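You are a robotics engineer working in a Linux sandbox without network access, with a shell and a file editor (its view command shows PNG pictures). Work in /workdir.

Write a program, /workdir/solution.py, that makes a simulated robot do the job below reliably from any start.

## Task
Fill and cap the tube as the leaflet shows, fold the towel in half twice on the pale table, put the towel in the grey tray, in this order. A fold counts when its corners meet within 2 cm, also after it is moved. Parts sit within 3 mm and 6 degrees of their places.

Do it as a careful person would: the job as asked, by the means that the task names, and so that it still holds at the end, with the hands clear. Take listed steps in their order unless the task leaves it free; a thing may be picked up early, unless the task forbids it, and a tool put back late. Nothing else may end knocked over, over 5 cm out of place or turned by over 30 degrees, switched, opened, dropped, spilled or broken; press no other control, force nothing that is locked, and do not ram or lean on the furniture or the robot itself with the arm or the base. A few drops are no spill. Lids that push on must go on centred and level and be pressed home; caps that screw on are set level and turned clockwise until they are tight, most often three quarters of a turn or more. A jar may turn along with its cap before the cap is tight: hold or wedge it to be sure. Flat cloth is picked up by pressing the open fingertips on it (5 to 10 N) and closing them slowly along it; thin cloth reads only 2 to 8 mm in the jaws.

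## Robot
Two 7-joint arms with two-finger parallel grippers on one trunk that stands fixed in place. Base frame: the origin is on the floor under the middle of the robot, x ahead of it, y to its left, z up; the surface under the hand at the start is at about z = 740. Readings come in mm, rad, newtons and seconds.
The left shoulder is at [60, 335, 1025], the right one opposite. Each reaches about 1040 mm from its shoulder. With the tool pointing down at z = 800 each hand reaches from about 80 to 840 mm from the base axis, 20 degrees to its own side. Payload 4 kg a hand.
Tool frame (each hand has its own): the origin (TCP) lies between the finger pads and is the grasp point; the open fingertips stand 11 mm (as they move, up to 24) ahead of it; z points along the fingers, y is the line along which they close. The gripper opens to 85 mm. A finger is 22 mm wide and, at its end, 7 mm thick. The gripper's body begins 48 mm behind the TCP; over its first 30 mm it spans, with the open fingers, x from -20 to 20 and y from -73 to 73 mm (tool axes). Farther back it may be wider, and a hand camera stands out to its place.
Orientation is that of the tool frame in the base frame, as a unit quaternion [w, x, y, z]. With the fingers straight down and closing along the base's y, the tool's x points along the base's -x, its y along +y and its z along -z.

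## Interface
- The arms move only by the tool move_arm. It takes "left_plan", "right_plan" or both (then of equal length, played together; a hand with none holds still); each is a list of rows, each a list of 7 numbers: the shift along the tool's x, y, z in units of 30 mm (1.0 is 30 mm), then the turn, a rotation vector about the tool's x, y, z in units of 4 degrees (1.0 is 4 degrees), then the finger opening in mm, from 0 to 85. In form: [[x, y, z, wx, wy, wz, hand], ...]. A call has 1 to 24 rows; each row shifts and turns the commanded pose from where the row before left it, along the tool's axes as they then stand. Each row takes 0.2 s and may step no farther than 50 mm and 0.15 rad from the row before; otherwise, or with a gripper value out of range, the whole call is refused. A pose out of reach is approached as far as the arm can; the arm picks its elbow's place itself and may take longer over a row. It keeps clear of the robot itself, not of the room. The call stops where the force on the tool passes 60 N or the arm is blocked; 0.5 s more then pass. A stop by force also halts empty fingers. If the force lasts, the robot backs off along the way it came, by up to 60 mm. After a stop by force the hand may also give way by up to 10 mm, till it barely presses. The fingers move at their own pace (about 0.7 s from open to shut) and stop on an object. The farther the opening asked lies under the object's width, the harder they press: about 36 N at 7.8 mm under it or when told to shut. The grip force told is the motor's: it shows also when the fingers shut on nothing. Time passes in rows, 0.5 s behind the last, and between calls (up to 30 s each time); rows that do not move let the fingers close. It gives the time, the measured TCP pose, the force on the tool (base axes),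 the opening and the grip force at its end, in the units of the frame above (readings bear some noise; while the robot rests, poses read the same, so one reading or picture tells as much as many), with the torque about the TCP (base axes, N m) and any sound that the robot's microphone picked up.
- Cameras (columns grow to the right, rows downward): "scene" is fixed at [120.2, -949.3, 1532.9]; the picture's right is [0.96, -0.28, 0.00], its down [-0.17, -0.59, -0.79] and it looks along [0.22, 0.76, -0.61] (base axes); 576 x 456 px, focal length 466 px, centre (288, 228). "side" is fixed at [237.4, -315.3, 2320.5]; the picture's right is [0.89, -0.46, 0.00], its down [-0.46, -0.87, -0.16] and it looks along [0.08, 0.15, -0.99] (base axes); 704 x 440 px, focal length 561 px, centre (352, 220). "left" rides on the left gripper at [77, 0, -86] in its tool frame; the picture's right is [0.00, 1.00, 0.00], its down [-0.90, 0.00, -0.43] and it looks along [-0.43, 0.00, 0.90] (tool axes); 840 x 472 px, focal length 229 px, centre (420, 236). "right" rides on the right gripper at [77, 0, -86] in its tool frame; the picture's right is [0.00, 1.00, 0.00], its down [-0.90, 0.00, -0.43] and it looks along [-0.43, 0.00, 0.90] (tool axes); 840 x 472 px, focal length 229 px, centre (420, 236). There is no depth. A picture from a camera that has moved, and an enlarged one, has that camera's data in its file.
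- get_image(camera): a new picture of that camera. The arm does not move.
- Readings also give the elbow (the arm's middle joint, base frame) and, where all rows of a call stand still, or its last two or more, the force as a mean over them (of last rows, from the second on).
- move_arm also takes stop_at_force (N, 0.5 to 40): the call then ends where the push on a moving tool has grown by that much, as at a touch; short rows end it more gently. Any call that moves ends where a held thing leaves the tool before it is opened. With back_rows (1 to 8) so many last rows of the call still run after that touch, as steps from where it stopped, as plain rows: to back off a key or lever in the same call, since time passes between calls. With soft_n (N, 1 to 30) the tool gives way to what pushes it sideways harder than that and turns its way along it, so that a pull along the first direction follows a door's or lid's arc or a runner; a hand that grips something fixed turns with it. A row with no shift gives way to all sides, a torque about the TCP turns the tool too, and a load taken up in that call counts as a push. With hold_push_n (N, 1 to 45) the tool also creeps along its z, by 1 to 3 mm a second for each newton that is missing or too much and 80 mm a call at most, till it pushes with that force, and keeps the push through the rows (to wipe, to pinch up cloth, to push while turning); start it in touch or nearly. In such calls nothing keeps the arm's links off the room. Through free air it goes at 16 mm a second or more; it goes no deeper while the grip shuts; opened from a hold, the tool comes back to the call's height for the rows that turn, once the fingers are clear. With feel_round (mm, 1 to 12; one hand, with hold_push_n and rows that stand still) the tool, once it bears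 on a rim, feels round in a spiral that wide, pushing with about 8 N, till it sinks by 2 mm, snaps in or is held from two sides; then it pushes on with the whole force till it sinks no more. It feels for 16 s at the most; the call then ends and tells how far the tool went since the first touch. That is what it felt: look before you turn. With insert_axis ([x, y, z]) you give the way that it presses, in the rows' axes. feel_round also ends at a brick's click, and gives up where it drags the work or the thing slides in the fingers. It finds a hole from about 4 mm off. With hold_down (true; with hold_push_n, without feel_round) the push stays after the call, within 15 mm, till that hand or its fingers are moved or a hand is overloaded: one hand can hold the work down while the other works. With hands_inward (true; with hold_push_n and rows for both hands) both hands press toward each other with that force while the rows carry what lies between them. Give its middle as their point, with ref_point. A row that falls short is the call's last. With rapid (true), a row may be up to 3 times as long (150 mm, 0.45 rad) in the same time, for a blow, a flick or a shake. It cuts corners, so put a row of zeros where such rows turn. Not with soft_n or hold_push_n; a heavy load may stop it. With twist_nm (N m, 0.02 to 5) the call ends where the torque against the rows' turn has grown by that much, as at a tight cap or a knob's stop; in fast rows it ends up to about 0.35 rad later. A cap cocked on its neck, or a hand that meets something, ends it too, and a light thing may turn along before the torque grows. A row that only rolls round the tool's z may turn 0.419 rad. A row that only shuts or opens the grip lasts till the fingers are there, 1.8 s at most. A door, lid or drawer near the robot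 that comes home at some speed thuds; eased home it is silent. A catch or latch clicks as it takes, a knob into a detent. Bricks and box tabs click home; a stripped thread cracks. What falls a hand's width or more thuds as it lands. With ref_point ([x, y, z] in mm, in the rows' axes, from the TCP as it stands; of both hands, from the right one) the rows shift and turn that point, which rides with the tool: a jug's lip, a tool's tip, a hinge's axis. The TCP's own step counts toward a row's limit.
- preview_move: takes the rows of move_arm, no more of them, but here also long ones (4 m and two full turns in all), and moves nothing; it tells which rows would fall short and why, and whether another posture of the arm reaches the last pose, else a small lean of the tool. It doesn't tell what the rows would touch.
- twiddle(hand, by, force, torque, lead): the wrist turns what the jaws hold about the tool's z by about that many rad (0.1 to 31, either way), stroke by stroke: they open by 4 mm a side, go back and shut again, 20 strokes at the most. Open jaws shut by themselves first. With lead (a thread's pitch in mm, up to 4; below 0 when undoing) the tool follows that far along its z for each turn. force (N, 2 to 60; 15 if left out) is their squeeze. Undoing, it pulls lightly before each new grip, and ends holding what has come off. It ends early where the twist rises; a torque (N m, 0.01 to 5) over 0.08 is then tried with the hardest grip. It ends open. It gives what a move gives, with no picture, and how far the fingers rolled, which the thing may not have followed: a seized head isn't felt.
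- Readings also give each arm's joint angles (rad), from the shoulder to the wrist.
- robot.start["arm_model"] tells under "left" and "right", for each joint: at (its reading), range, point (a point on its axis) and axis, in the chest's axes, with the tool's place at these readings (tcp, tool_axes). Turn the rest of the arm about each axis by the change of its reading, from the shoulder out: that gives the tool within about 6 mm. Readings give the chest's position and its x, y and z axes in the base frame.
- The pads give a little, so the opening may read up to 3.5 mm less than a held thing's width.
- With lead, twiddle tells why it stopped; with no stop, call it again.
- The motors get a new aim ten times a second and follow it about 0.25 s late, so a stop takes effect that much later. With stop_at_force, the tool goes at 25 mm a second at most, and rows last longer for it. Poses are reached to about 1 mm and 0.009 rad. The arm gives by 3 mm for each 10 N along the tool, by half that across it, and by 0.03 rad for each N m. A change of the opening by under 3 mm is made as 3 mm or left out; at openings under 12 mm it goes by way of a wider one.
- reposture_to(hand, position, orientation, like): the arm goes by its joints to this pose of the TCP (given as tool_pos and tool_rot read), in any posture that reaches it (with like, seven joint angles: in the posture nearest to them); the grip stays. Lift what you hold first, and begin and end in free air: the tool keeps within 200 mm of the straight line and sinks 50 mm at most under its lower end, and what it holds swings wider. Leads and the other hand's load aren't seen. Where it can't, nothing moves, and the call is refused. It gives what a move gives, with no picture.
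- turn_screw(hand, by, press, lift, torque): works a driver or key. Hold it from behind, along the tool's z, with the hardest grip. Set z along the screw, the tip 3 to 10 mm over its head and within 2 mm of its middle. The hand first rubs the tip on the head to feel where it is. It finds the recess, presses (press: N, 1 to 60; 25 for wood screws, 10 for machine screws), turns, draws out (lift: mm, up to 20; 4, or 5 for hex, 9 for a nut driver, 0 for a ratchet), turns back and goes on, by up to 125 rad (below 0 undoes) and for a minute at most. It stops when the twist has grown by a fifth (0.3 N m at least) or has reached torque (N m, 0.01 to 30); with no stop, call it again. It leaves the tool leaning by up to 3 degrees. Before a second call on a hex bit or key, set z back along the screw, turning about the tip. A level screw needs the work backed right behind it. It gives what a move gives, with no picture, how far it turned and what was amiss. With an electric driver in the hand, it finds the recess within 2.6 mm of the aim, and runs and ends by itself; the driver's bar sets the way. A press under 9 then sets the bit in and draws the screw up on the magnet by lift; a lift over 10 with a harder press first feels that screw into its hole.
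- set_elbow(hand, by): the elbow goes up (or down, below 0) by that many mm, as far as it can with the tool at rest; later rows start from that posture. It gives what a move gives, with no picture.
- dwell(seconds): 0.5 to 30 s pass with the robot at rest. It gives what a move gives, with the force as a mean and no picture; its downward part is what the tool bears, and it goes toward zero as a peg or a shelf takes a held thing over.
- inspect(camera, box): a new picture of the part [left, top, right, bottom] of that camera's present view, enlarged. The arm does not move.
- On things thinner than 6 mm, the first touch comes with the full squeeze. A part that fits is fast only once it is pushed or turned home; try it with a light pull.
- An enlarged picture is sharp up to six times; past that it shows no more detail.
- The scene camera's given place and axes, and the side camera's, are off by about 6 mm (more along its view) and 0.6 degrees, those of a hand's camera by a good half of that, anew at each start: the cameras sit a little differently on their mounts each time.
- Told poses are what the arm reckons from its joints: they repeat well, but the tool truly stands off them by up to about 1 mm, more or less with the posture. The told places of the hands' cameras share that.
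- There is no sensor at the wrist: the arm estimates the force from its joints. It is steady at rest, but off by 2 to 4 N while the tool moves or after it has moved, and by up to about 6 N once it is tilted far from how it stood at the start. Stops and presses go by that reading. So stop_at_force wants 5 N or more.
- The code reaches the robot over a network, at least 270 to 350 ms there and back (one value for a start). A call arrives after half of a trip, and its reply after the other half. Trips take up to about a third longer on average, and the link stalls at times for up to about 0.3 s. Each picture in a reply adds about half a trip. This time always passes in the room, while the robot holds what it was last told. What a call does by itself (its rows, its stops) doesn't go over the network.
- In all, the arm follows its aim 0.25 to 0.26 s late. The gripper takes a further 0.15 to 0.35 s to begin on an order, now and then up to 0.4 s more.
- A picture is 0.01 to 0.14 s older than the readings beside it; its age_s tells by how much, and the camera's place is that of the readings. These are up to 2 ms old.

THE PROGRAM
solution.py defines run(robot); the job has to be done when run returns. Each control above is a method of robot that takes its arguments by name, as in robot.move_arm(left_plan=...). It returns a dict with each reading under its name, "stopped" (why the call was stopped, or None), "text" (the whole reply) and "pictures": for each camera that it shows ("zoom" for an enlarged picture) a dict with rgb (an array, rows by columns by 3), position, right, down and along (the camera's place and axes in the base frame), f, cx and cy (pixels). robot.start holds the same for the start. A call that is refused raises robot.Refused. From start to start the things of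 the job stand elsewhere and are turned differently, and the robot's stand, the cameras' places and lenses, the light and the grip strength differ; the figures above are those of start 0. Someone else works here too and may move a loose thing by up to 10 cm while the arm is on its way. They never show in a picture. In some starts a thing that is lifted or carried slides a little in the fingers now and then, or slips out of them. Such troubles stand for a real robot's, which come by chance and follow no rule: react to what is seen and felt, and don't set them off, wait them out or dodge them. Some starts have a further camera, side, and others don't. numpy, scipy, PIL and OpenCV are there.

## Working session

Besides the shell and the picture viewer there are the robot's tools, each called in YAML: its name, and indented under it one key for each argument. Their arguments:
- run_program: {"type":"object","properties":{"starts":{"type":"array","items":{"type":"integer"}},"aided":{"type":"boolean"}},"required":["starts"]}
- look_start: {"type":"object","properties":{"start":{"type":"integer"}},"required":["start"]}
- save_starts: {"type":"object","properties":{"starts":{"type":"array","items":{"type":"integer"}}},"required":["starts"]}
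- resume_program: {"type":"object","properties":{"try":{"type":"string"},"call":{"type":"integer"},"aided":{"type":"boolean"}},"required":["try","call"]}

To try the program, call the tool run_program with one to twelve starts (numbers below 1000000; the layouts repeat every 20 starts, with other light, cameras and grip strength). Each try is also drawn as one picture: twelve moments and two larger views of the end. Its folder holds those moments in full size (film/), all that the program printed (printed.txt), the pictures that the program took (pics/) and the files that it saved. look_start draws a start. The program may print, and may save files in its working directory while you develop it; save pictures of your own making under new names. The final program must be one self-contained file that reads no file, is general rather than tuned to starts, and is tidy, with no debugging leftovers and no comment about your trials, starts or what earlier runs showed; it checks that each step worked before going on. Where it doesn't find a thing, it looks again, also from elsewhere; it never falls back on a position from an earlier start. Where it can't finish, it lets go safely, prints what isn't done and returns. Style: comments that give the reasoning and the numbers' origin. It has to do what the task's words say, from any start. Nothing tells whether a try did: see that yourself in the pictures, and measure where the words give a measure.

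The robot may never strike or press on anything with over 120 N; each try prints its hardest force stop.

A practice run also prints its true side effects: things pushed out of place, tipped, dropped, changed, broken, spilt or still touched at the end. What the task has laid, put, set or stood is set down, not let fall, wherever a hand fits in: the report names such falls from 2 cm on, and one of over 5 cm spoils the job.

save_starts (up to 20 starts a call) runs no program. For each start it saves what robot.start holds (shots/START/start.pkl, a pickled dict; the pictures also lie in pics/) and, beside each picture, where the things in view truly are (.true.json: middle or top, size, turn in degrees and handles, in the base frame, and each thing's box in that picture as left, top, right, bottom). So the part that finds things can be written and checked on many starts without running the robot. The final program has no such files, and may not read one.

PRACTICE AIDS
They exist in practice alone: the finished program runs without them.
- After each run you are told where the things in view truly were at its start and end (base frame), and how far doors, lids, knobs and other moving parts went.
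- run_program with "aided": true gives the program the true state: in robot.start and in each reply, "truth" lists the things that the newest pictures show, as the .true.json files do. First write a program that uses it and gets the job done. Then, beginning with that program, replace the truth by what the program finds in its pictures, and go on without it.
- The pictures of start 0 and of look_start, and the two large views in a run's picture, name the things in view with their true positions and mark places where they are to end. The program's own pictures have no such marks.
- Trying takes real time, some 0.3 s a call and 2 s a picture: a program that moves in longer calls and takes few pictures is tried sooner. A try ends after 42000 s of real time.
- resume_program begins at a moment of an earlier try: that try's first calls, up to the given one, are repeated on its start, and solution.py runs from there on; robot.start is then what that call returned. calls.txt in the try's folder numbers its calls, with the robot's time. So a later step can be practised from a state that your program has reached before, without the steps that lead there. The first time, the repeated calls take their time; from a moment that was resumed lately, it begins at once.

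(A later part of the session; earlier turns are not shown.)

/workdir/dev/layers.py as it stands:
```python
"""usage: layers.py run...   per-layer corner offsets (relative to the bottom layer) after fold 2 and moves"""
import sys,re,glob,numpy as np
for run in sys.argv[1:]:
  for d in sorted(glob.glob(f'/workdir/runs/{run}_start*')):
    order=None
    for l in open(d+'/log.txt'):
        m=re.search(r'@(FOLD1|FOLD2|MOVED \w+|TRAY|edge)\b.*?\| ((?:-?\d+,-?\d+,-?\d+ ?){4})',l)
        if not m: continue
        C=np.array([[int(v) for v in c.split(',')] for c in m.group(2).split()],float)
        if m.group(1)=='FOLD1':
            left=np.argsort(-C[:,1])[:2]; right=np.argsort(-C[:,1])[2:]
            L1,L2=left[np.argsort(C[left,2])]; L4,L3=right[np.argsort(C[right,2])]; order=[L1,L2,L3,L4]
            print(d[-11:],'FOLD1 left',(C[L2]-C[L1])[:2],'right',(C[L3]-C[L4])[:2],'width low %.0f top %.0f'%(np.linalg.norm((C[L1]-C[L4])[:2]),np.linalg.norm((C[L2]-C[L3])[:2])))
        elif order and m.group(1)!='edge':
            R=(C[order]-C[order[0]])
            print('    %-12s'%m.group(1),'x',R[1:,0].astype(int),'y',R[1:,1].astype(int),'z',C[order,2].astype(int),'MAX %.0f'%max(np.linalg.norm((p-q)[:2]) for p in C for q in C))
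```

```bash
cd /workdir; cat src/d_arms.py src/f_cloth.py; python dev/layers.py 042
```

```text
# ---------------------------------------------------------------- arms

SHOULDER = {"left": np.array([60.0, 335, 1025]), "right": np.array([60.0, -335, 1025])}
WRIST, UPPER_ARM, FOREARM = 309.0, 421.0, 314.0  # from the arm model


# The hand in its own axes, as boxes: half-open fingers, linkage, body and wrist, the camera and
# the block opposite to it.
HAND_BOXES = np.array([[(-11, -36, -20), (11, 36, 20)], [(-20, -73, -85), (20, 73, -20)], [(-42, -42, -200), (42, 42, -85)],
                       [(-45, -45, -340), (45, 45, -200)], [(60, -22, -125), (112, 22, -82)], [(-56, -18, -115), (-28, 18, -82)]])
HAND_SHAPE = np.vstack([np.stack(np.meshgrid(*np.linspace(*box, 5).T), -1).reshape(-1, 3) for box in HAND_BOXES])


def gap_between(a, b):
    """Between the hands at two poses."""
    def from_boxes(points):
        outside = np.maximum(HAND_BOXES[:, :1] - points, points - HAND_BOXES[:, 1:])
        return np.linalg.norm(np.maximum(outside, 0), axis=-1).min()

    return min(from_boxes(a.to_tool(b.to_base(HAND_SHAPE))), from_boxes(b.to_tool(a.to_base(HAND_SHAPE))))


def strain(hand, pose):
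    """0 for a pose that the arm takes with ease. It grows as the elbow nears its fold stop (at
    241 mm from shoulder to wrist) or its full stretch, as the wrist nears its stop (at 120
    degrees), and as the upper arm nears the vertical, where the shoulder's joints wind up."""
    wrist = pose.p - WRIST * pose.axes[:, 2] - SHOULDER[hand]
    span = length(wrist)
    lift = np.arccos(np.clip((UPPER_ARM ** 2 + span ** 2 - FOREARM ** 2) / (2 * UPPER_ARM * span), -1, 1))
    upper_arm = np.arcsin(wrist[2] / span) + lift
    elbow = UPPER_ARM * at(np.cos(upper_arm) * unit(wrist[:2]), np.sin(upper_arm))
    bend = angle_between(wrist - elbow, pose.axes[:, 2])
    return (max(0, 275 - span) + max(0, span - 690) + max(0, np.degrees(upper_arm) - 85) + 3 * max(0, bend - 108)) / 10


class Arms:
    """The robot, moved by poses instead of rows."""

    def __init__(self, robot):
        self.robot, self.now = robot, robot.start
        self.yaw = {hand: 0.0 for hand in HANDS}
        self.opening = {hand: 85.0 for hand in HANDS}
        self.mount = {hand: np.zeros(6) for hand in HANDS}

    def pose(self, hand):
        w, x, y, z = self.now[hand + "_tool_rot"]
        pose = Pose.of(self.now[hand + "_tool_pos"], Rotation.from_quat([x, y, z, w]).as_matrix(), self.yaw[hand])
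        self.yaw[hand] = pose.yaw
        return pose

    def width(self, hand):
        return self.now[hand + "_grip_width"]

    def look(self, camera):
        return View(self.robot.get_image(camera=camera)["pictures"][camera], self.mount.get(camera, np.zeros(6)))

    def enlarge(self, hand, view, points, margin):
        """A closer look at the part of a hand's present view that holds these points."""
        around = np.array(points)[:, None] + margin * np.vstack([view.axes.T[:2], -view.axes.T[:2]])
        pixels = view.pixels(around.reshape(-1, 3))
        size = np.array(view.rgb.shape[1::-1])
        box = [*np.clip(pixels.min(axis=0), 0, size - 40), *np.clip(pixels.max(axis=0), 40, size)]
        return View(self.robot.inspect(camera=hand, box=[int(v) for v in box])["pictures"]["zoom"], self.mount[hand])

    def play(self, rows, **options):
        """Runs rows for one or both hands; True if none was stopped."""
        count = len(next(iter(rows.values())))
        for first in range(0, count, 24):
            plans = {hand + "_plan": plan[first:first + 24] for hand, plan in rows.items()}
            self.now = self.robot.move_arm(**plans, **options)
            for hand in rows:
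                self.pose(hand)
            if self.now["stopped"] or "out of reach" in self.now["text"]:
                return False
        return True

    def move(self, ways, step=45.0, **options):
        """Takes each hand in ways through its pose or list of poses, in step with the other,
        at `step` mm a row at most. True if they got there. Nothing moves if they would meet."""
        ways = {hand: way if isinstance(way, list) else [way] for hand, way in ways.items()}
        last = {hand: self.pose(hand) for hand in HANDS}
        least_gap = min(12, gap_between(*last.values()) - 2)
        rows = {hand: [] for hand in ways}
        for leg in range(max(map(len, ways.values()))):
            legs = {hand: (last[hand], way[min(leg, len(way) - 1)]) for hand, way in ways.items()}
            # A row may turn by 8.6 degrees.
            count = int(max(max(length(b.p - a.p) / step, np.hypot(b.yaw - a.yaw, length(b.lean - a.lean)) / 7.5)
                            for a, b in legs.values())) + 1
            for i in range(1, count + 1):
                for hand, (start, end) in legs.items():
                    a, b = last[hand], start.mix(end, i / count)
                    twist = Rotation.from_matrix(a.axes.T @ b.axes).as_rotvec(degrees=True)
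                    rows[hand].append([float(v) for v in (*a.to_tool(b.p) / 30, *twist / 4, self.opening[hand])])
                    last[hand] = b
                if gap_between(*last.values()) < least_gap:
                    note('GAP', last['left'].p, last['left'].yaw, last['right'].p, last['right'].yaw)
                    return False
        done = self.play(rows, **options)
        if done:
            self.yaw.update({hand: last[hand].yaw for hand in ways})
        return done

    def go(self, hand, way, step=45.0):
        """A move through free air, which has to succeed."""
        if not self.move({hand: way}, step):
            if "left the tool" in (self.now["stopped"] or ""):
                raise Dropped()
            raise Failed(f"the {hand} hand was stopped on its way")

    def raise_elbow(self, hand):
        """Moves leave the elbow swung out a little more each time, in the end as far as the
        wall. Right above the line from shoulder to wrist it is out of everything's way."""
        pose, joints = self.pose(hand), np.array(self.now[hand + "_joint angles"])
        if abs(joints[0]) > 1.8:  # the shoulder has flipped over, which leaves its first joint no room
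            joints[:3] -= np.pi * np.sign(joints[0]), 2 * joints[1], np.pi * np.sign(joints[2])
            with suppress(self.robot.Refused):
                self.now = self.robot.reposture_to(hand=hand, position=list(self.now[hand + "_tool_pos"]),
                                                   orientation=list(self.now[hand + "_tool_rot"]), like=joints.tolist())
            note('UNFLIP', hand, self.now[hand + "_joint angles"])
        sideways = unit(np.cross(pose.p - WRIST * pose.axes[:, 2] - SHOULDER[hand], UP))
        if abs((self.now[hand + "_elbow"] - SHOULDER[hand]) @ sideways) > 70:
            self.now = self.robot.set_elbow(hand=hand, by=200)

    def settle(self, hand, pose):
        """Goes to a pose, then takes out the millimetre or two that a long move leaves."""
        for _ in range(3):
            self.go(hand, pose, 30)
            if length(self.pose(hand).p - pose.p) < 0.6:
                break

    def fingers(self, hands, openings, **options):
        for hand in hands:
            self.opening[hand] = openings[-1]
        return self.play({hand: [[0.0] * 6 + [float(o)] for o in openings] for hand in hands}, **options)


# ---------------------------------------------------------------- the towel in pictures

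WORK_LOW, WORK_HIGH = np.array([100, -760]), np.array([800, 330])  # where the towel is looked for
CLOTH = TABLE + 3  # the middle of one layer


def left_of(v):
    return np.array([-v[1], v[0]])


class Outline:
    """The towel's outline on the level z, anticlockwise, a point to each millimetre. Where the
    towel shows in pieces, it is the largest one, or the largest near a given spot."""

    def __init__(self, view, z=CLOTH, spot=None):
        # Seen at a glancing angle the cloth greys. Against wood (-0.4) it still shows then.
        plan = self.plan = view.plan(view.teal, z, WORK_LOW, WORK_HIGH, 0)
        by_wood = (ndimage.maximum_filter(plan, 21) > 0.4) & (ndimage.minimum_filter(plan, 21) < -0.2)
        teal = plan > np.where(by_wood, 0.15, 0.3)
        teal = cv2.morphologyEx(np.uint8(teal), cv2.MORPH_CLOSE, np.ones((5, 5)))
        contours = cv2.findContours(teal, cv2.RETR_EXTERNAL, cv2.CHAIN_APPROX_NONE)[0]
        if spot is not None:
            contours = [c for c in contours if cv2.pointPolygonTest(c, (spot - WORK_LOW)[::-1], True) > -50]
        points = max(contours, key=cv2.contourArea, default=np.zeros((3, 1, 2)))[:, 0, ::-1] + WORK_LOW
        self.area = cv2.contourArea(np.float32(points), True)
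        if self.area < 0:
            points, self.area = points[::-1], -self.area
        points = ndimage.gaussian_filter1d(np.float64(points), 1.5, axis=0, mode="wrap")
        points = np.vstack([points, points[:1]])
        run = np.r_[0, np.cumsum(np.linalg.norm(np.diff(points, axis=0), axis=1))]
        self.points = np.column_stack([np.interp(np.arange(run[-1] + 0.01), run, c) for c in points.T])

    def angles(self, reach):
        """The inner angle at each point, between the points `reach` mm before and behind it."""
        a, b = (np.roll(self.points, shift, 0) - self.points for shift in (-reach, reach))
        return np.degrees(np.arctan2(a[:, 0] * b[:, 1] - a[:, 1] * b[:, 0], (a * b).sum(1))) % 360

    @cached_property
    def tips(self):
        if len(self.points) < 100:  # a speck, or nothing at all
            return []
        sharp = (self.angles(15) + self.angles(40)) / 2
        found = np.flatnonzero((sharp == ndimage.minimum_filter1d(sharp, 41, mode="wrap")) & (sharp < 135))
        return [Tip(np.roll(self.points, -i, 0)) for i in found]

    @cached_property
    def corners(self):
        """Of a towel that lies square: far left, near left, near right and far right."""
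        axes = Box(self.points).axes
        axes = axes if abs(axes[0, 0]) > abs(axes[0, 1]) else np.array([axes[1] * np.sign(axes[1, 0]), axes[0] * np.sign(axes[0, 1])])
        return np.array([self.points[np.argmax(self.points @ (np.array(way) @ axes))] for way in ((1, 1), (-1, 1), (-1, -1), (1, -1))])

    def creases(self, depth):
        """How many mm2 of grey lines, which are hems or steep folds, lie deeper inside than this."""
        inside = cv2.fillPoly(np.zeros(self.plan.shape, np.uint8), [np.int32(self.points - WORK_LOW)[:, ::-1]], 1)
        lines = ndimage.black_tophat(ndimage.gaussian_filter(self.plan, 1), 15) > 0.12
        return int(np.sum(lines & (ndimage.distance_transform_edt(inside) > depth)))

    def corner_at(self, spot, *ways):
        """Where the two edges meet that leave from about this spot in these ways, or None. The
        outline's own point would not do for layers that lie a little askew."""
        for _ in range(2):
            for way in ways:
                along, aside = ((self.points - spot) @ np.transpose([way, left_of(way)])).T
                edge = aside[(18 < along) & (along < 65) & (abs(aside) < 40)]
                if len(edge) < 25:
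                    return None
                spot = spot + np.median(edge) * left_of(way)
        return spot

    def tip_near(self, spot, within=np.inf):
        near = [tip for tip in self.tips if length(tip.p - spot[:2]) < within]
        return min(near, key=lambda tip: length(tip.p - spot[:2]), default=None)


class Tip:
    """A point of the outline that juts out. edges are the ways in which the outline leaves it,
    the second one anticlockwise of the first, and runs tell how far it follows each of them."""

    def __init__(self, points):
        self.sides = points[:len(points) // 2], points[:len(points) // 2:-1]
        self.p, self.edges, self.runs, feet = points[0], [], [], []
        self.end = points[0]  # where the outline itself turns
        for side in self.sides:
            near = side[8:60] if len(side) > 20 else side
            edge = np.linalg.svd(near - near.mean(axis=0))[2][0]
            self.edges.append(edge * np.sign(edge @ (near[-1] - self.p)))
            feet.append(near.mean(axis=0))
            astray = abs((side - feet[-1]) @ left_of(edge)) > 3 + 0.06 * np.arange(len(side))
            self.runs.append(int(np.argmax(np.r_[astray[8:], True])) + 8)
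        self.angle = (heading(self.edges[1]) - heading(self.edges[0])) % 360
        self.inward = toward(heading(self.edges[0]) + self.angle / 2)
        # A corner that lies single and flat is square, and blur only rounds it a little.
        self.clean = 72 < self.angle < 112 and min(self.runs) > 55
        if self.clean:
            crossing = feet[0] + self.edges[0] * np.linalg.solve(np.transpose(self.edges), feet[1] - feet[0])[0]
            self.clean = length(crossing - self.p) < 9
            self.p = crossing if self.clean else self.p


TRAY_HALF, TRAY_RIM = np.array([160.0, 105.0]), TABLE + 30


def find_tray(view):
    """The dark grey rectangle of the tray's rim, or None. The robot's stand is grey too and
    may adjoin it in the picture, so a rectangle of the right size is placed first."""
    red, green, blue = np.moveaxis(view.plan(view.logs, TRAY_RIM, WORK_LOW, WORK_HIGH), -1, 0)
    teal = view.plan(view.teal, TRAY_RIM, WORK_LOW, WORK_HIGH) > 0.3
    wood = np.nanpercentile((blue - red)[160:600, 80:800], 25)  # over the table alone
    grey = np.float32((blue - red > wood + 0.25) & (blue - red < wood + 1.0) & (green > 3.2) & ~teal)
    cells = np.mgrid[-180:181:4, -180:181:4].transpose(1, 2, 0)
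    best = 0, None, None
    for angle in range(-45, 46, 3):
        out = (abs(cells @ np.transpose([toward(angle), toward(angle + 90)])) - TRAY_HALF).max(axis=-1)
        inside, around = (-30 < out) & (out < 0), (0 < out) & (out < 16)
        score = cv2.filter2D(grey[::4, ::4], -1, np.float32(inside / inside.sum() - around / around.sum()),
                             borderType=cv2.BORDER_CONSTANT)
        best = max(best, (score.max(), 4 * np.array(np.unravel_index(score.argmax(), score.shape)), angle), key=lambda b: b[0])
    if best[0] < 0.6:
        return None
    cells = np.argwhere(ndimage.binary_opening(grey, iterations=2))
    out = (abs((cells - best[1]) @ np.transpose([toward(best[2]), toward(best[2] + 90)])) - TRAY_HALF).max(axis=-1)
    return Box(cells[out < 9] + WORK_LOW)


def rising_line(view, channel, near, far, faint):
    """The straight line across the towel's place, between two values of x, beyond which a channel
    is higher than before it. Returns a point on it and its normal, or None if there is none."""
    low, high = np.array([near - 120, -260]), np.array([far + 120, 40])
    towel = ndimage.binary_dilation(view.plan(view.teal, TABLE, low, high) > 0.2, iterations=6)
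    plan = np.where(towel, np.nan, view.plan(channel, TABLE, low, high))
    x, y = np.mgrid[near - 30:far + 30, low[1]:high[1]:3]
    best = 0.55, None
    for slope in np.arange(-0.5, 0.51, 0.02):
        rows = plan[np.int32(x + slope * (y + 110)) - low[0], y - low[1]]
        before, beyond = (np.mean([np.roll(rows, side * d, 0) for d in (2, 4, 6, 9)], axis=0) for side in (1, -1))
        step = (beyond - before)[30:-30] / faint
        # The cap lets a whole faint line beat a bold stretch; the rest finds the line's middle.
        score = np.nansum(np.clip(step, -1, 1) + np.clip(step, 0, 4) / 20, axis=1) / np.maximum(np.isfinite(step).sum(axis=1), 50)
        if score.max() > best[0]:
            best = score.max(), (np.array([near + score.argmax(), -110.0]), unit([1, -slope]))
    return best[1]
042_start61 FOLD1 left [-2. -4.] right [-1. 14.] width low 279 top 261
    FOLD2        x [0 1 1] y [-2 13 -3] z [ 0  6  9 22] MAX 16
    TRAY         x [ 1  8 23] y [-2 15  3] z [ 4 10 11 22] MAX 23
    MOVED tamp   x [ 1  8 22] y [-2 13  2] z [ 4 10  7 22] MAX 22
042_start63 FOLD1 left [ 2. -6.] right [ 6. 28.] width low 273 top 239
042_start63 FOLD1 left [ 3. -7.] right [ 9. 17.] width low 274 top 250
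042_start65 FOLD1 left [ 6. -1.] right [3. 8.] width low 274 top 265
    FOLD2        x [3 8 2] y [-1 15 -4] z [ 0  6 13 26] MAX 20
    TRAY         x [ 4  7 -2] y [ 1 14 -9] z [ 4 10 17 23] MAX 25
    MOVED tamp   x [ 5  8 -3] y [ -2  12 -11] z [ 4 10 11 23] MAX 25
042_start67 FOLD1 left [ -4. -13.] right [12. 19.] width low 279 top 247
042_start71 FOLD1 left [ 6. 10.] right [-4. 22.] width low 273 top 262
    FOLD2        x [ 6 -7 -2] y [12  5  6] z [ 0  8 12 22] MAX 15
    TRAY         x [  2 -14 -15] y [23 14 12] z [ 4  7 10 16] MAX 23
042_start72 FOLD1 left [ 4. -1.] right [ 1. 12.] width low 275 top 262
    FOLD2        x [2 5 5] y [-1 14 -7] z [ 0  6  7 18] MAX 21
    TRAY         x [ 8  9 31] y [ 3 15 -2] z [ 4 10 12 23] MAX 31
    MOVED tamp   x [ 9  9 30] y [ 0 13 -3] z [ 4 10 10 23] MAX 30
042_start72 FOLD1 left [ 1. -7.] right [ 6. 15.] width low 278 top 256
042_start73 FOLD1 left [ 4. -5.] right [ 1. 10.] width low 276 top 261
    FOLD2        x [ 2  1 -1] y [ -4   8 -11] z [ 0  6 10 27] MAX 19
    TRAY         x [ 0 10 -2] y [ -1   9 -12] z [ 4 10 15 25] MAX 24
    MOVED tamp   x [ 1 12 -1] y [ -3   5 -13] z [ 4 12 13 26] MAX 22
042_start75 FOLD1 left [ 1. -6.] right [ 0. 11.] width low 277 top 260
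    FOLD2        x [0 0 0] y [-5 11 -7] z [ 1  6  9 22] MAX 18
    TRAY         x [-1  1 11] y [-5  9 -4] z [ 4 10 13 22] MAX 16
    MOVED tamp   x [ 0  5 12] y [-5  0 -8] z [ 5 11 15 40] MAX 14
042_start77 FOLD1 left [  6. -10.] right [ 1. 15.] width low 279 top 254
    FOLD2        x [5 6 6] y [-7  9 -5] z [ 0  7 12 25] MAX 16
    TRAY         x [ 5  6 -2] y [ -3   8 -13] z [ 4 12 18 24] MAX 22
    MOVED tamp   x [ 4  6 -3] y [ -4   8 -12] z [ 4 12 13 24] MAX 22
042_start78 FOLD1 left [1. 5.] right [-2. 15.] width low 278 top 268
    FOLD2        x [0 1 3] y [ 7 12  2] z [ 0  6 13 25] MAX 12
    TRAY         x [1 5 6] y [ 9 12  0] z [ 4  9 16 25] MAX 13
    MOVED tamp   x [1 6 6] y [ 8 11  1] z [ 4  8 14 26] MAX 13
042_start80 FOLD1 left [ 5. -6.] right [8. 9.] width low 277 top 262
    FOLD2        x [ 3 10  2] y [-6 13 -2] z [ 0  6  6 21] MAX 20
    TRAY         x [5 6 9] y [-4 14  2] z [ 4 10 10 24] MAX 18
    MOVED tamp   x [4 7 8] y [-3 13  2] z [ 4 10  6 24] MAX 16
```

```bash
cd /workdir; for s in 61 72 75 80 71 65 77 73 78; do echo == $s; sed -n '/@FOLD2/,/@TRAY/p' runs/042_start$s/log.txt | head -24 | grep -v "force on the tool" | cut -c1-230; done
```

```text
== 61
#128 t278 @FOLD2 | 309,11,6 310,26,9 310,10,22 309,13,0 MAX 16
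#132 t290 corners [532.2  17.7] [310.2  25.3] [ 299.  -120.1] [ 529.2 -119.9] sides [222.2 145.8 230.2 137.7] box [233.2 144.7] fill 95.0 creases 244 7
#134 t294 @seen [310.7  24.9] | 309,11,6 310,26,9 310,10,22 309,13,0
#137 t302 @pinched right | 311,6,14 304,19,20 320,8,59 313,10,3 | r 327,-30,7 w17.3/36
#138 t304 @lifted right | 310,4,42 304,17,47 318,6,89 313,8,30 | r 323,-32,35 w14.9/35
#140 t312 @hanging | 361,-455,269 355,-442,275 383,-451,315 362,-449,257 | l 400,259,301 w69.9/0 r 380,-489,261 w14.3/35
#141 t312 tray [ 385.5 -508.5] [158.5 108.5] 0.0
#143 t318 @over | 510,-458,213 505,-445,218 532,-455,258 511,-453,200
#144 t323 @down | 303,-459,27 297,-446,33 320,-455,74 304,-454,15 | l 400,260,301 w69.9/0 r 321,-494,19 w14.3/34
#147 t330 @TRAY | 267,-452,10 274,-435,11 289,-447,22 266,-450,4 MAX 23
== 72
#114 t247 @FOLD2 | 316,2,6 319,17,7 319,-4,18 314,3,0 MAX 21
#118 t259 corners [538.    7.5] [321.   13.4] [ 316.3 -133.2] [ 538.  -126.9] sides [217.1 146.7 221.8 134.4] box [223. 144.] fill 95.8 creases 137 35
#120 t263 @seen [318.  14.] | 316,2,6 319,17,7 319,-4,18 314,3,0
#123 t272 @pinched right | 317,-9,24 325,14,46 344,-6,58 323,-4,2 | r 341,-43,5 w18.4/27
#124 t273 @lifted right | 316,-12,50 334,14,78 339,-9,87 321,-6,31 | r 338,-44,32 w14.3/26
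#126 t282 @hanging | 367,-475,277 396,-453,302 398,-476,310 367,-471,259 | l 399,259,302 w70.0/0 r 388,-510,255 w14.3/25
#127 t282 tray [ 389.8 -533. ] [155.4 109.6] -2.4
#129 t288 @over | 509,-488,219 537,-466,244 540,-490,252 509,-484,201
#130 t293 @down | 311,-481,38 334,-457,65 339,-482,74 311,-477,20 | l 399,259,302 w70.0/0 r 330,-515,18 w14.3/25
#133 t299 @TRAY | 284,-467,10 285,-455,12 307,-472,23 276,-470,4 MAX 31
== 75
#110 t245 @FOLD2 | 311,-27,6 311,-11,9 311,-29,22 311,-22,1 MAX 18
#114 t257 corners [532.8 -15.2] [310.8 -12.3] [ 300.1 -156.5] [ 531.2 -153.5] sides [222.  144.6 231.1 138.3] box [233. 143.] fill 95.9 creases 234 9
#116 t261 @seen [309.1 -13. ] | 311,-27,6 311,-11,9 311,-29,22 311,-22,1
#119 t269 @pinched right | 312,-32,16 308,-18,24 322,-33,58 310,-28,5 | r 328,-67,4 w18.5/33
#120 t271 @lifted right | 309,-34,45 305,-19,52 317,-34,86 307,-30,34 | r 324,-69,34 w17.2/27
#122 t279 @hanging | 393,-433,276 392,-419,285 413,-436,315 388,-429,264 | l 400,260,302 w70.0/0 r 407,-470,262 w16.8/27
#123 t279 tray [ 410. -490.] [158.8 108.3] -6.9
#125 t284 @over | 541,-454,218 540,-440,227 561,-457,257 536,-450,206
#126 t289 @down | 336,-430,31 334,-416,40 350,-433,72 332,-426,18 | l 400,260,301 w70.0/0 r 348,-467,18 w16.8/27
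#129 t295 @TRAY | 313,-424,10 315,-410,13 325,-423,22 314,-419,4 MAX 16
== 80
#128 t288 @FOLD2 | 312,36,6 319,55,6 311,40,21 309,42,0 MAX 20
#132 t300 corners [534.7  54.2] [316.1  54.7] [301.7 -87. ] [534.3 -82.5] sides [218.6 142.4 232.6 136.7] box [233.1 141.6] fill 94.6 creases 252 58
#134 t303 @seen [308.6  55.6] | 312,36,6 319,55,6 311,40,21 309,42,0
#137 t312 @pinched right | 317,32,17 327,54,43 333,37,59 318,39,1 | r 331,1,4 w16.8/27
#138 t313 @lifted right | 314,30,46 323,52,70 326,36,86 317,37,29 | r 328,-1,33 w15.2/22
#140 t322 @hanging | 399,-440,276 413,-418,298 422,-435,314 398,-434,259 | l 399,261,303 w70.8/0 r 416,-471,261 w14.8/22
#141 t322 tray [ 419.9 -493.1] [157.9 110.3] 1.7
#143 t327 @over | 545,-441,218 559,-419,240 568,-435,257 544,-435,202
#144 t332 @down | 339,-449,32 350,-427,55 358,-443,72 340,-443,14 | l 399,261,303 w70.8/0 r 355,-480,18 w14.8/20
#147 t338 @TRAY | 322,-445,10 323,-427,10 326,-439,24 317,-441,4 MAX 18
== 71
#213 t513 @FOLD2 | 315,17,0 313,23,22 308,22,12 321,29,8 MAX 15
#217 t525 corners [539.   37.2] [312.8  28.6] [ 312.  -111.8] [ 540.5 -103.6] sides [226.3 140.5 228.6 140.7] box [233.3 143.9] fill 94.9 creases 0 0
#219 t529 @seen [310.6  30. ] | 315,17,0 313,23,22 308,22,12 321,29,8
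#222 t537 @pinched right | 326,5,20 322,21,53 312,13,44 323,22,32 | r 333,-24,5 w16.4/37
#223 t538 @lifted right | 324,2,50 320,21,82 310,13,71 325,21,62 | r 330,-26,34 w15.6/33
#225 t547 @hanging | 393,-474,278 404,-454,310 385,-457,297 400,-451,285 | l 401,260,303 w70.6/0 r 397,-501,261 w15.6/33
#226 t547 tray [ 399.1 -520.2] [161.5 108.3] -1.7
#228 t552 @over | 538,-481,222 549,-462,255 531,-464,241 546,-458,229
#229 t558 @down | 330,-478,35 338,-458,70 321,-461,56 335,-454,44 | l 401,260,302 w70.6/0 r 334,-504,18 w15.6/33
#232 t564 @TRAY | 307,-470,4 292,-458,16 293,-456,10 309,-447,7 MAX 23
== 65
#126 t287 @FOLD2 | 331,39,13 326,23,6 323,24,0 325,20,26 MAX 20
#130 t298 corners [546.3  38.4] [330.8  32.6] [ 330.5 -108.6] [547.4 -89.7] sides [215.5 141.2 217.7 128.2] box [220. 140.] fill 93.9 creases 205 8
#132 t302 @seen [324.4  35.3] | 331,39,13 326,23,6 323,24,0 325,20,26
#138 t322 @pinched right | 330,34,43 330,10,24 334,13,7 349,19,73 | r 356,-18,13 w14.7/22
#139 t323 @lifted right | 337,38,69 323,6,44 329,12,25 342,16,91 | r 349,-22,33 w14.4/22
#141 t331 @hanging | 419,-359,286 397,-397,270 396,-390,246 424,-384,310 | l 402,259,303 w70.1/0 r 426,-421,251 w14.1/21
#142 t331 tray [ 432.3 -447.9] [160.6 112.3] 6.9
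#144 t337 @over | 560,-354,230 538,-392,213 537,-385,190 565,-379,253
#145 t342 @down | 346,-387,50 343,-416,33 345,-409,11 367,-404,77 | l 402,259,303 w70.1/0 r 372,-441,18 w14.1/21
#148 t350 @TRAY | 325,-385,17 322,-398,10 318,-399,4 316,-408,23 MAX 25
== 77
#188 t453 @FOLD2 | 330,74,12 329,58,7 324,65,0 330,60,25 MAX 16
#192 t465 corners [552.6  83.2] [328.8  72.5] [332.9 -69.9] [555.4 -45.9] sides [224.  142.5 223.8 129.2] box [230.2 140. ] fill 93.8 creases 597 39
#194 t469 @seen [325.   70.6] | 330,74,12 329,58,7 324,65,0 330,60,25
#197 t478 @pinched right | 347,73,49 339,59,42 326,55,1 352,53,63 | r 352,20,6 w13.7/39
#198 t480 @lifted right | 341,71,74 336,56,69 323,52,27 355,50,89 | r 349,18,33 w10.7/39
#200 t488 @hanging | 439,-315,301 432,-330,297 410,-336,260 454,-337,313 | l 400,261,301 w69.9/0 r 443,-369,260 w10.4/39
#201 t488 tray [ 451.2 -389.6] [157.3 108.9] 6.3
#203 t495 @over | 587,-305,242 580,-320,238 558,-325,201 602,-326,254
#204 t500 @down | 380,-328,60 375,-343,56 359,-347,15 396,-349,75 | l 400,261,301 w69.9/0 r 388,-382,19 w10.7/39
#207 t506 @TRAY | 343,-331,18 342,-342,12 337,-339,4 335,-352,24 MAX 22
== 73
#152 t357 @FOLD2 | 338,95,10 339,83,6 337,87,0 336,76,27 MAX 19
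#156 t369 corners [559.9  86.4] [336.4  94.7] [331.9 -49.9] [556.9 -44.2] sides [223.7 144.6 225.1 130.6] box [229.2 143.5] fill 93.9 creases 267 111
#158 t373 @seen [336.2  93.1] | 338,95,10 339,83,6 337,87,0 336,76,27
#161 t382 @pinched right | 351,95,47 344,84,40 330,76,0 360,70,63 | r 357,40,5 w15.5/25
#162 t384 @lifted right | 347,93,71 339,82,65 328,73,26 358,67,89 | r 353,37,31 w11.5/23
#164 t393 @hanging | 426,-398,299 412,-409,295 391,-417,260 433,-426,314 | l 398,259,303 w69.8/0 r 420,-455,258 w11.5/22
#165 t393 tray [ 422.8 -477.2] [159.4 109.4] -4.2
#167 t400 @over | 572,-417,242 558,-428,238 537,-436,203 579,-445,258
#168 t405 @down | 359,-400,60 350,-412,56 333,-423,17 371,-428,77 | l 398,259,303 w69.8/0 r 361,-457,19 w11.5/23
#171 t412 @TRAY | 324,-399,15 314,-409,10 314,-408,4 312,-420,25 MAX 24
== 78
#144 t326 @FOLD2 | 310,4,13 309,-1,6 309,-8,0 312,-6,25 MAX 12
#148 t338 corners [534.5   8.2] [308.8   3.6] [ 314.7 -143.1] [ 536.4 -124.6] sides [225.8 146.8 222.5 132.9] box [228.9 145.4] fill 94.1 creases 393 0
#150 t342 @seen [309.8   1. ] | 310,4,13 309,-1,6 309,-8,0 312,-6,25
#153 t350 @pinched right | 305,-7,31 309,-6,15 316,-10,4 321,-10,56 | r 334,-51,5 w18.0/31
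#154 t352 @lifted right | 304,-8,57 307,-9,42 316,-13,31 321,-11,85 | r 330,-54,32 w14.8/30
#156 t360 @hanging | 375,-437,290 375,-436,276 381,-441,260 406,-441,315 | l 399,260,304 w70.4/0 r 397,-483,259 w14.0/28
#157 t360 tray [ 400.5 -504.9] [159.5 110.4] -2.0
#159 t365 @over | 523,-449,232 522,-448,217 528,-453,202 553,-454,257
#160 t370 @down | 316,-441,49 317,-441,34 323,-445,19 344,-445,75 | l 400,260,304 w70.4/0 r 338,-487,19 w14.0/28
#163 t378 @TRAY | 290,-430,16 286,-433,9 285,-442,4 291,-442,25 MAX 13
```

```bash
cd /workdir; python dev/layers.py 037 038; ls runs/042_start61 | head -100
```

```text
037_start71 FOLD1 left [68.  0.] right [51.  9.] width low 272 top 264
037_start74 FOLD1 left [3. 7.] right [-2. 14.] width low 277 top 270
    FOLD2        x [4 3 4] y [  8   5 -11] z [ 0  5 11 23] MAX 19
    MOVED taco   x [-13 -16 -17] y [ -2  -1 -16] z [ 0  2 10 25] MAX 23
    MOVED ridge  x [  3 -19 -20] y [ 7  7 -8] z [ 0  2  9 21] MAX 27
    MOVED lean   x [ 10 -19 -24] y [ 6  6 -9] z [ 0  1  0 17] MAX 37
    MOVED far    x [-21 -23 -23] y [61 65 50] z [ 0  0  5 11] MAX 69
037_start75 FOLD1 left [ 4. 10.] right [ 3. 14.] width low 276 top 272
    FOLD2        x [ 3  4 -1] y [ 9 12 -4] z [ 0  5 11 23] MAX 17
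    MOVED taco   x [ -6  -2 -16] y [11 17  0] z [ 0 12 15 18] MAX 22
    MOVED ridge  x [-19 -27 -45] y [21 27 10] z [0 0 0 1] MAX 46
    MOVED lean   x [ -8 -22 -32] y [  8   7 -13] z [1 3 0 0] MAX 35
    MOVED far    x [-12 -26 -27] y [46 47 39] z [0 0 1 9] MAX 54
037_start77 FOLD1 left [7. 8.] right [ 0. 17.] width low 279 top 270
    FOLD2        x [6 2 0] y [ 9 10  0] z [ 0  6 11 23] MAX 11
    MOVED lean   x [8 2 3] y [10  7 -1] z [ 0  5 10 18] MAX 13
    MOVED taco   x [  0  -7 -14] y [14 12  2] z [ 0 13 17 23] MAX 18
    MOVED ridge  x [ -4 -12 -18] y [ 9  7 -4] z [ 0  4  4 13] MAX 19
    MOVED far    x [-12 -69 -75] y [67 95 90] z [-1  0  0  6] MAX 117
037_start78 FOLD1 left [5. 9.] right [ 2. 16.] width low 277 top 270
    FOLD2        x [2 4 2] y [ 9 11 -2] z [ 0  4 10 23] MAX 13
    MOVED taco   x [ 2 -2 -7] y [13 14 -4] z [ 0  9 26 33] MAX 19
    MOVED far    x [  1 -23 -38] y [120 144 162] z [ 0  0  0 11] MAX 166
037_start80 FOLD1 left [61.  5.] right [63. 11.] width low 276 top 270
    FOLD2        x [  5 116   7] y [  4 -49  -7] z [ 0  8 10 12] MAX 126
    MOVED taco   x [-17  99 -13] y [  2 -52  -8] z [ 3 22 30 30] MAX 128
037_start81 FOLD1 left [5. 7.] right [ 7. 18.] width low 278 top 267
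    FOLD2        x [ 4 12  5] y [ 6 14 -3] z [ 0  8  7 22] MAX 18
    MOVED lean   x [ 6 10 14] y [10 17  6] z [ 0  5  6 19] MAX 20
    MOVED taco   x [-5 -1 -5] y [10 17  1] z [ 0  9 13 23] MAX 17
    MOVED ridge  x [-13 -23 -33] y [10 14 -4] z [ 0  9  9 16] MAX 33
    MOVED far    x [-105 -116 -123] y [64 66 54] z [ 0  1 17 21] MAX 134
037_start82 FOLD1 left [6. 5.] right [ 0. 14.] width low 277 top 268
    FOLD2        x [4 1 2] y [  5   6 -11] z [ 0  5 11 23] MAX 17
    MOVED taco   x [ -9  -4 -19] y [ 7 11 -5] z [ 0 11 14 17] MAX 22
    MOVED ridge  x [-45 -43 -63] y [14 18  3] z [0 2 9 9] MAX 63
037_start88 FOLD1 left [54.  7.] right [62. 15.] width low 280 top 272
038_start64 FOLD1 left [5. 7.] right [-5. 20.] width low 278 top 265
    FOLD2        x [ 4  3 11] y [10 15 15] z [ 0  5 12 25] MAX 19
    TRAY         x [-1  5  7] y [15 18 14] z [ 4  5 14 24] MAX 19
038_start66 FOLD1 left [3. 7.] right [ 5. 10.] width low 273 top 270
    FOLD2        x [2 9 5] y [ 4 24  6] z [ 0  5  9 26] MAX 26
    TRAY         x [-2  9  5] y [ 2 23  4] z [ 4 10 14 26] MAX 25
038_start69 FOLD1 left [ 7. 10.] right [-2. 15.] width low 276 top 271
    FOLD2        x [6 0 2] y [ 9 19  6] z [ 0  3  9 26] MAX 19
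    TRAY         x [8 6 8] y [13 19  8] z [ 4  5 12 26] MAX 20
038_start69 FOLD1 left [4. 4.] right [ 0. 14.] width low 277 top 267
038_start73 FOLD1 left [ 8. -7.] right [ 4. 12.] width low 276 top 257
038_start74 FOLD1 left [5. 6.] right [ 1. 15.] width low 278 top 269
    FOLD2        x [4 3 2] y [ 7  5 -2] z [ 0  6 12 23] MAX 9
    TRAY         x [4 8 8] y [ 5  6 -3] z [ 4 10 16 24] MAX 10
038_start76 FOLD1 left [7. 9.] right [ 1. 14.] width low 275 top 270
    FOLD2        x [ 6 -4  0] y [10 18 12] z [ 0  5 11 26] MAX 18
    TRAY         x [ 6 -4 -1] y [15 16  8] z [ 4  6 15 25] MAX 16
038_start79 FOLD1 left [6. 8.] right [ 3. 14.] width low 276 top 270
    FOLD2        x [5 5 2] y [ 8 25 14] z [ 0  5  3 21] MAX 25
    TRAY         x [ 6 13  8] y [ 5 21 10] z [ 4  9  8 21] MAX 25
038_start80 FOLD1 left [8. 5.] right [16. 14.] width low 274 top 265
    FOLD2        x [ 5 17  4] y [ 6 20 16] z [ 1  7 10 22] MAX 26
    TRAY         x [ 4 18  4] y [ 8 22 16] z [ 6 11 14 23] MAX 28
038_start80 FOLD1 left [2. 1.] right [19. 12.] width low 275 top 264
    FOLD2        x [ 4 22  4] y [ 0 27 13] z [ 4  9  4 18] MAX 35
    TRAY         x [ 4 20  2] y [ 3 30 11] z [ 8 12  8 22] MAX 36
038_start82 FOLD1 left [8. 8.] right [-2. 21.] width low 276 top 263
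    FOLD2        x [ 9 -2  1] y [ 9 14  8] z [ 0  5 10 27] MAX 14
    TRAY         x [ 5 -4 -2] y [ 6 10  4] z [ 4 10 15 24] MAX 11
038_start88 FOLD1 left [1. 1.] right [ 0. 11.] width low 277 top 267
    FOLD2        x [ 1  0 -1] y [ 3 17  0] z [ 0  5  7 21] MAX 17
    TRAY         x [4 6 7] y [ 3 17  0] z [ 4  9 10 21] MAX 18
002_left.pkl
002_left.png
004_left.pkl
004_left.png
006_left.pkl
006_left.png
008_left.pkl
008_left.png
010_left.pkl
010_left.png
011_leftz.pkl
011_leftz.png
013_left.pkl
013_left.png
014_leftz.pkl
014_leftz.png
016_left.pkl
016_left.png
017_leftz.pkl
017_leftz.png
027_left.pkl
027_left.png
028_leftz.pkl
028_leftz.png
033_right.pkl
033_right.png
036_right.pkl
036_right.png
038_right.pkl
038_right.png
040_right.pkl
040_right.png
042_right.pkl
042_right.png
044_right.pkl
044_right.png
054_left.pkl
054_left.png
057_left.pkl
057_left.png
067_left.pkl
067_left.png
077_right.pkl
077_right.png
081_left.pkl
081_left.png
082_right.pkl
082_right.png
091_left.pkl
091_left.png
092_right.pkl
092_right.png
094_left.pkl
094_left.png
095_right.pkl
095_right.png
101_left.pkl
101_left.png
102_leftz.pkl
102_leftz.png
103_right.pkl
103_right.png
104_rightz.pkl
104_rightz.png
108_right.pkl
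108_right.png
112_left.pkl
112_left.png
113_right.pkl
113_right.png
121_left.pkl
121_left.png
122_right.pkl
122_right.png
124_left.pkl
124_left.png
125_right.pkl
125_right.png
132_right.pkl
132_right.png
134_right.pkl
134_right.png
141_right.pkl
141_right.png
149_right.pkl
149_right.png
151_right.pkl
151_right.png
152_rightz.pkl
152_rightz.png
154_right.pkl
154_right.png
162_right.pkl
162_right.png
164_right.pkl
164_right.png
166_right.pkl
166_right.png
176_left.pkl
176_left.png
```

```bash
cd /workdir; for s in 61 72 75 80 71 65 77 73 78; do ls runs/042_start$s/*rightz.png; done; cat dev/mont.py
```

```text
runs/042_start61/104_rightz.png
runs/042_start61/152_rightz.png
runs/042_start72/089_rightz.png
runs/042_start72/138_rightz.png
runs/042_start72/241_rightz.png
runs/042_start75/086_rightz.png
runs/042_start75/134_rightz.png
runs/042_start80/106_rightz.png
runs/042_start80/152_rightz.png
runs/042_start71/190_rightz.png
runs/042_start71/237_rightz.png
runs/042_start65/104_rightz.png
runs/042_start65/153_rightz.png
runs/042_start77/165_rightz.png
runs/042_start77/212_rightz.png
runs/042_start73/130_rightz.png
runs/042_start73/176_rightz.png
runs/042_start78/121_rightz.png
runs/042_start78/168_rightz.png
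import sys
from PIL import Image, ImageDraw
# usage: mont.py out cols scale files...
out,cols,scale=sys.argv[1],int(sys.argv[2]),float(sys.argv[3]); fs=sys.argv[4:]
ims=[]
for f in fs:
    rot=f.endswith('@'); f=f.rstrip('@')
    im=Image.open(f).convert('RGB')
    if rot: im=im.rotate(180)
    im=im.resize((int(im.width*scale),int(im.height*scale)),Image.LANCZOS)
    ImageDraw.Draw(im).text((4,4),'/'.join(f.split('/')[-3:]).replace('/pics','').replace('.png',''),fill=(255,0,255),font_size=13); ims.append(im)
w=max(i.width for i in ims);h=max(i.height for i in ims)
M=Image.new('RGB',(w*cols,h*((len(ims)+cols-1)//cols)))
for j,im in enumerate(ims): M.paste(im,((j%cols)*w,(j//cols)*h))
M.save(out)
```

```bash
cd /workdir; python dev/mont.py view/m1.png 3 0.6 runs/042_start61/152_rightz.png runs/042_start72/138_rightz.png runs/042_start75/134_rightz.png runs/042_start80/152_rightz.png runs/042_start71/237_rightz.png runs/042_start65/153_rightz.png runs/042_start77/212_rightz.png runs/042_start73/176_rightz.png runs/042_start78/168_rightz.png
```

```text
(no output)
```

View /workdir/view/m1.png

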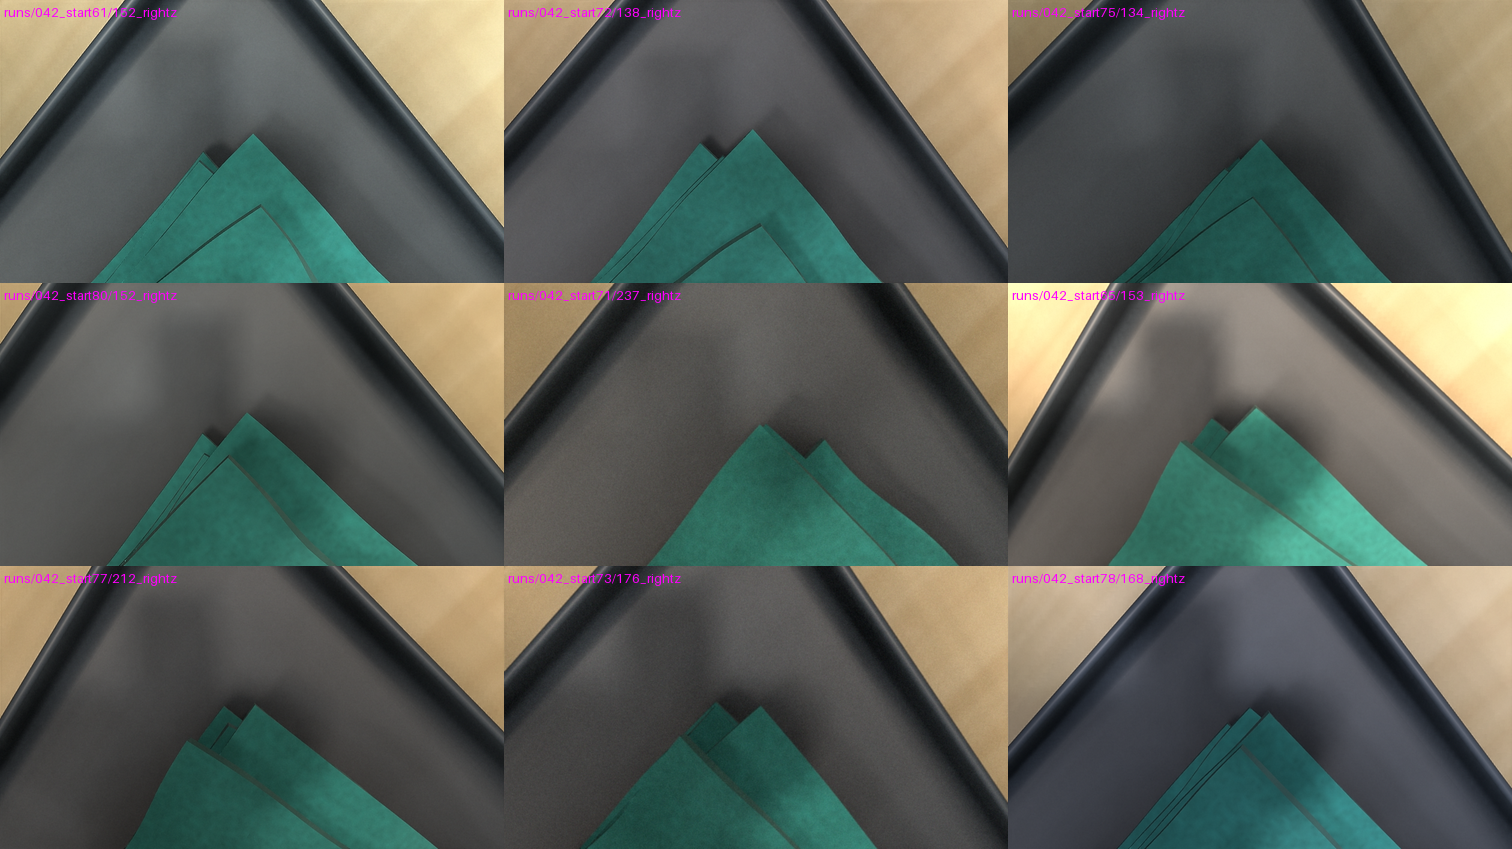

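```bash
cd /workdir; python - <<'E'
import glob
from PIL import Image, ImageDraw
ims=[]
for s,a,b in ((61,132,149),(72,118,135),(75,114,131),(78,148,165),(65,130,150),(73,156,173)):
    for n in (a,b):
        f=glob.glob(f'runs/042_start{s}/{n:03d}_right.png')
        if not f: print('no',s,n); continue
        im=Image.open(f[0]).convert('RGB').crop((270,40,570,300)).resize((450,390),Image.LANCZOS); ImageDraw.Draw(im).text((4,4),f'{s} {n}',fill=(255,0,255),font_size=16); ims.append(im)
M=Image.new('RGB',(450*4,390*3))
for j,im in enumerate(ims): M.paste(im,((j%4)*450,(j//4)*390))
M.save('view/m1.png')
E
```

```text
(no output)
```

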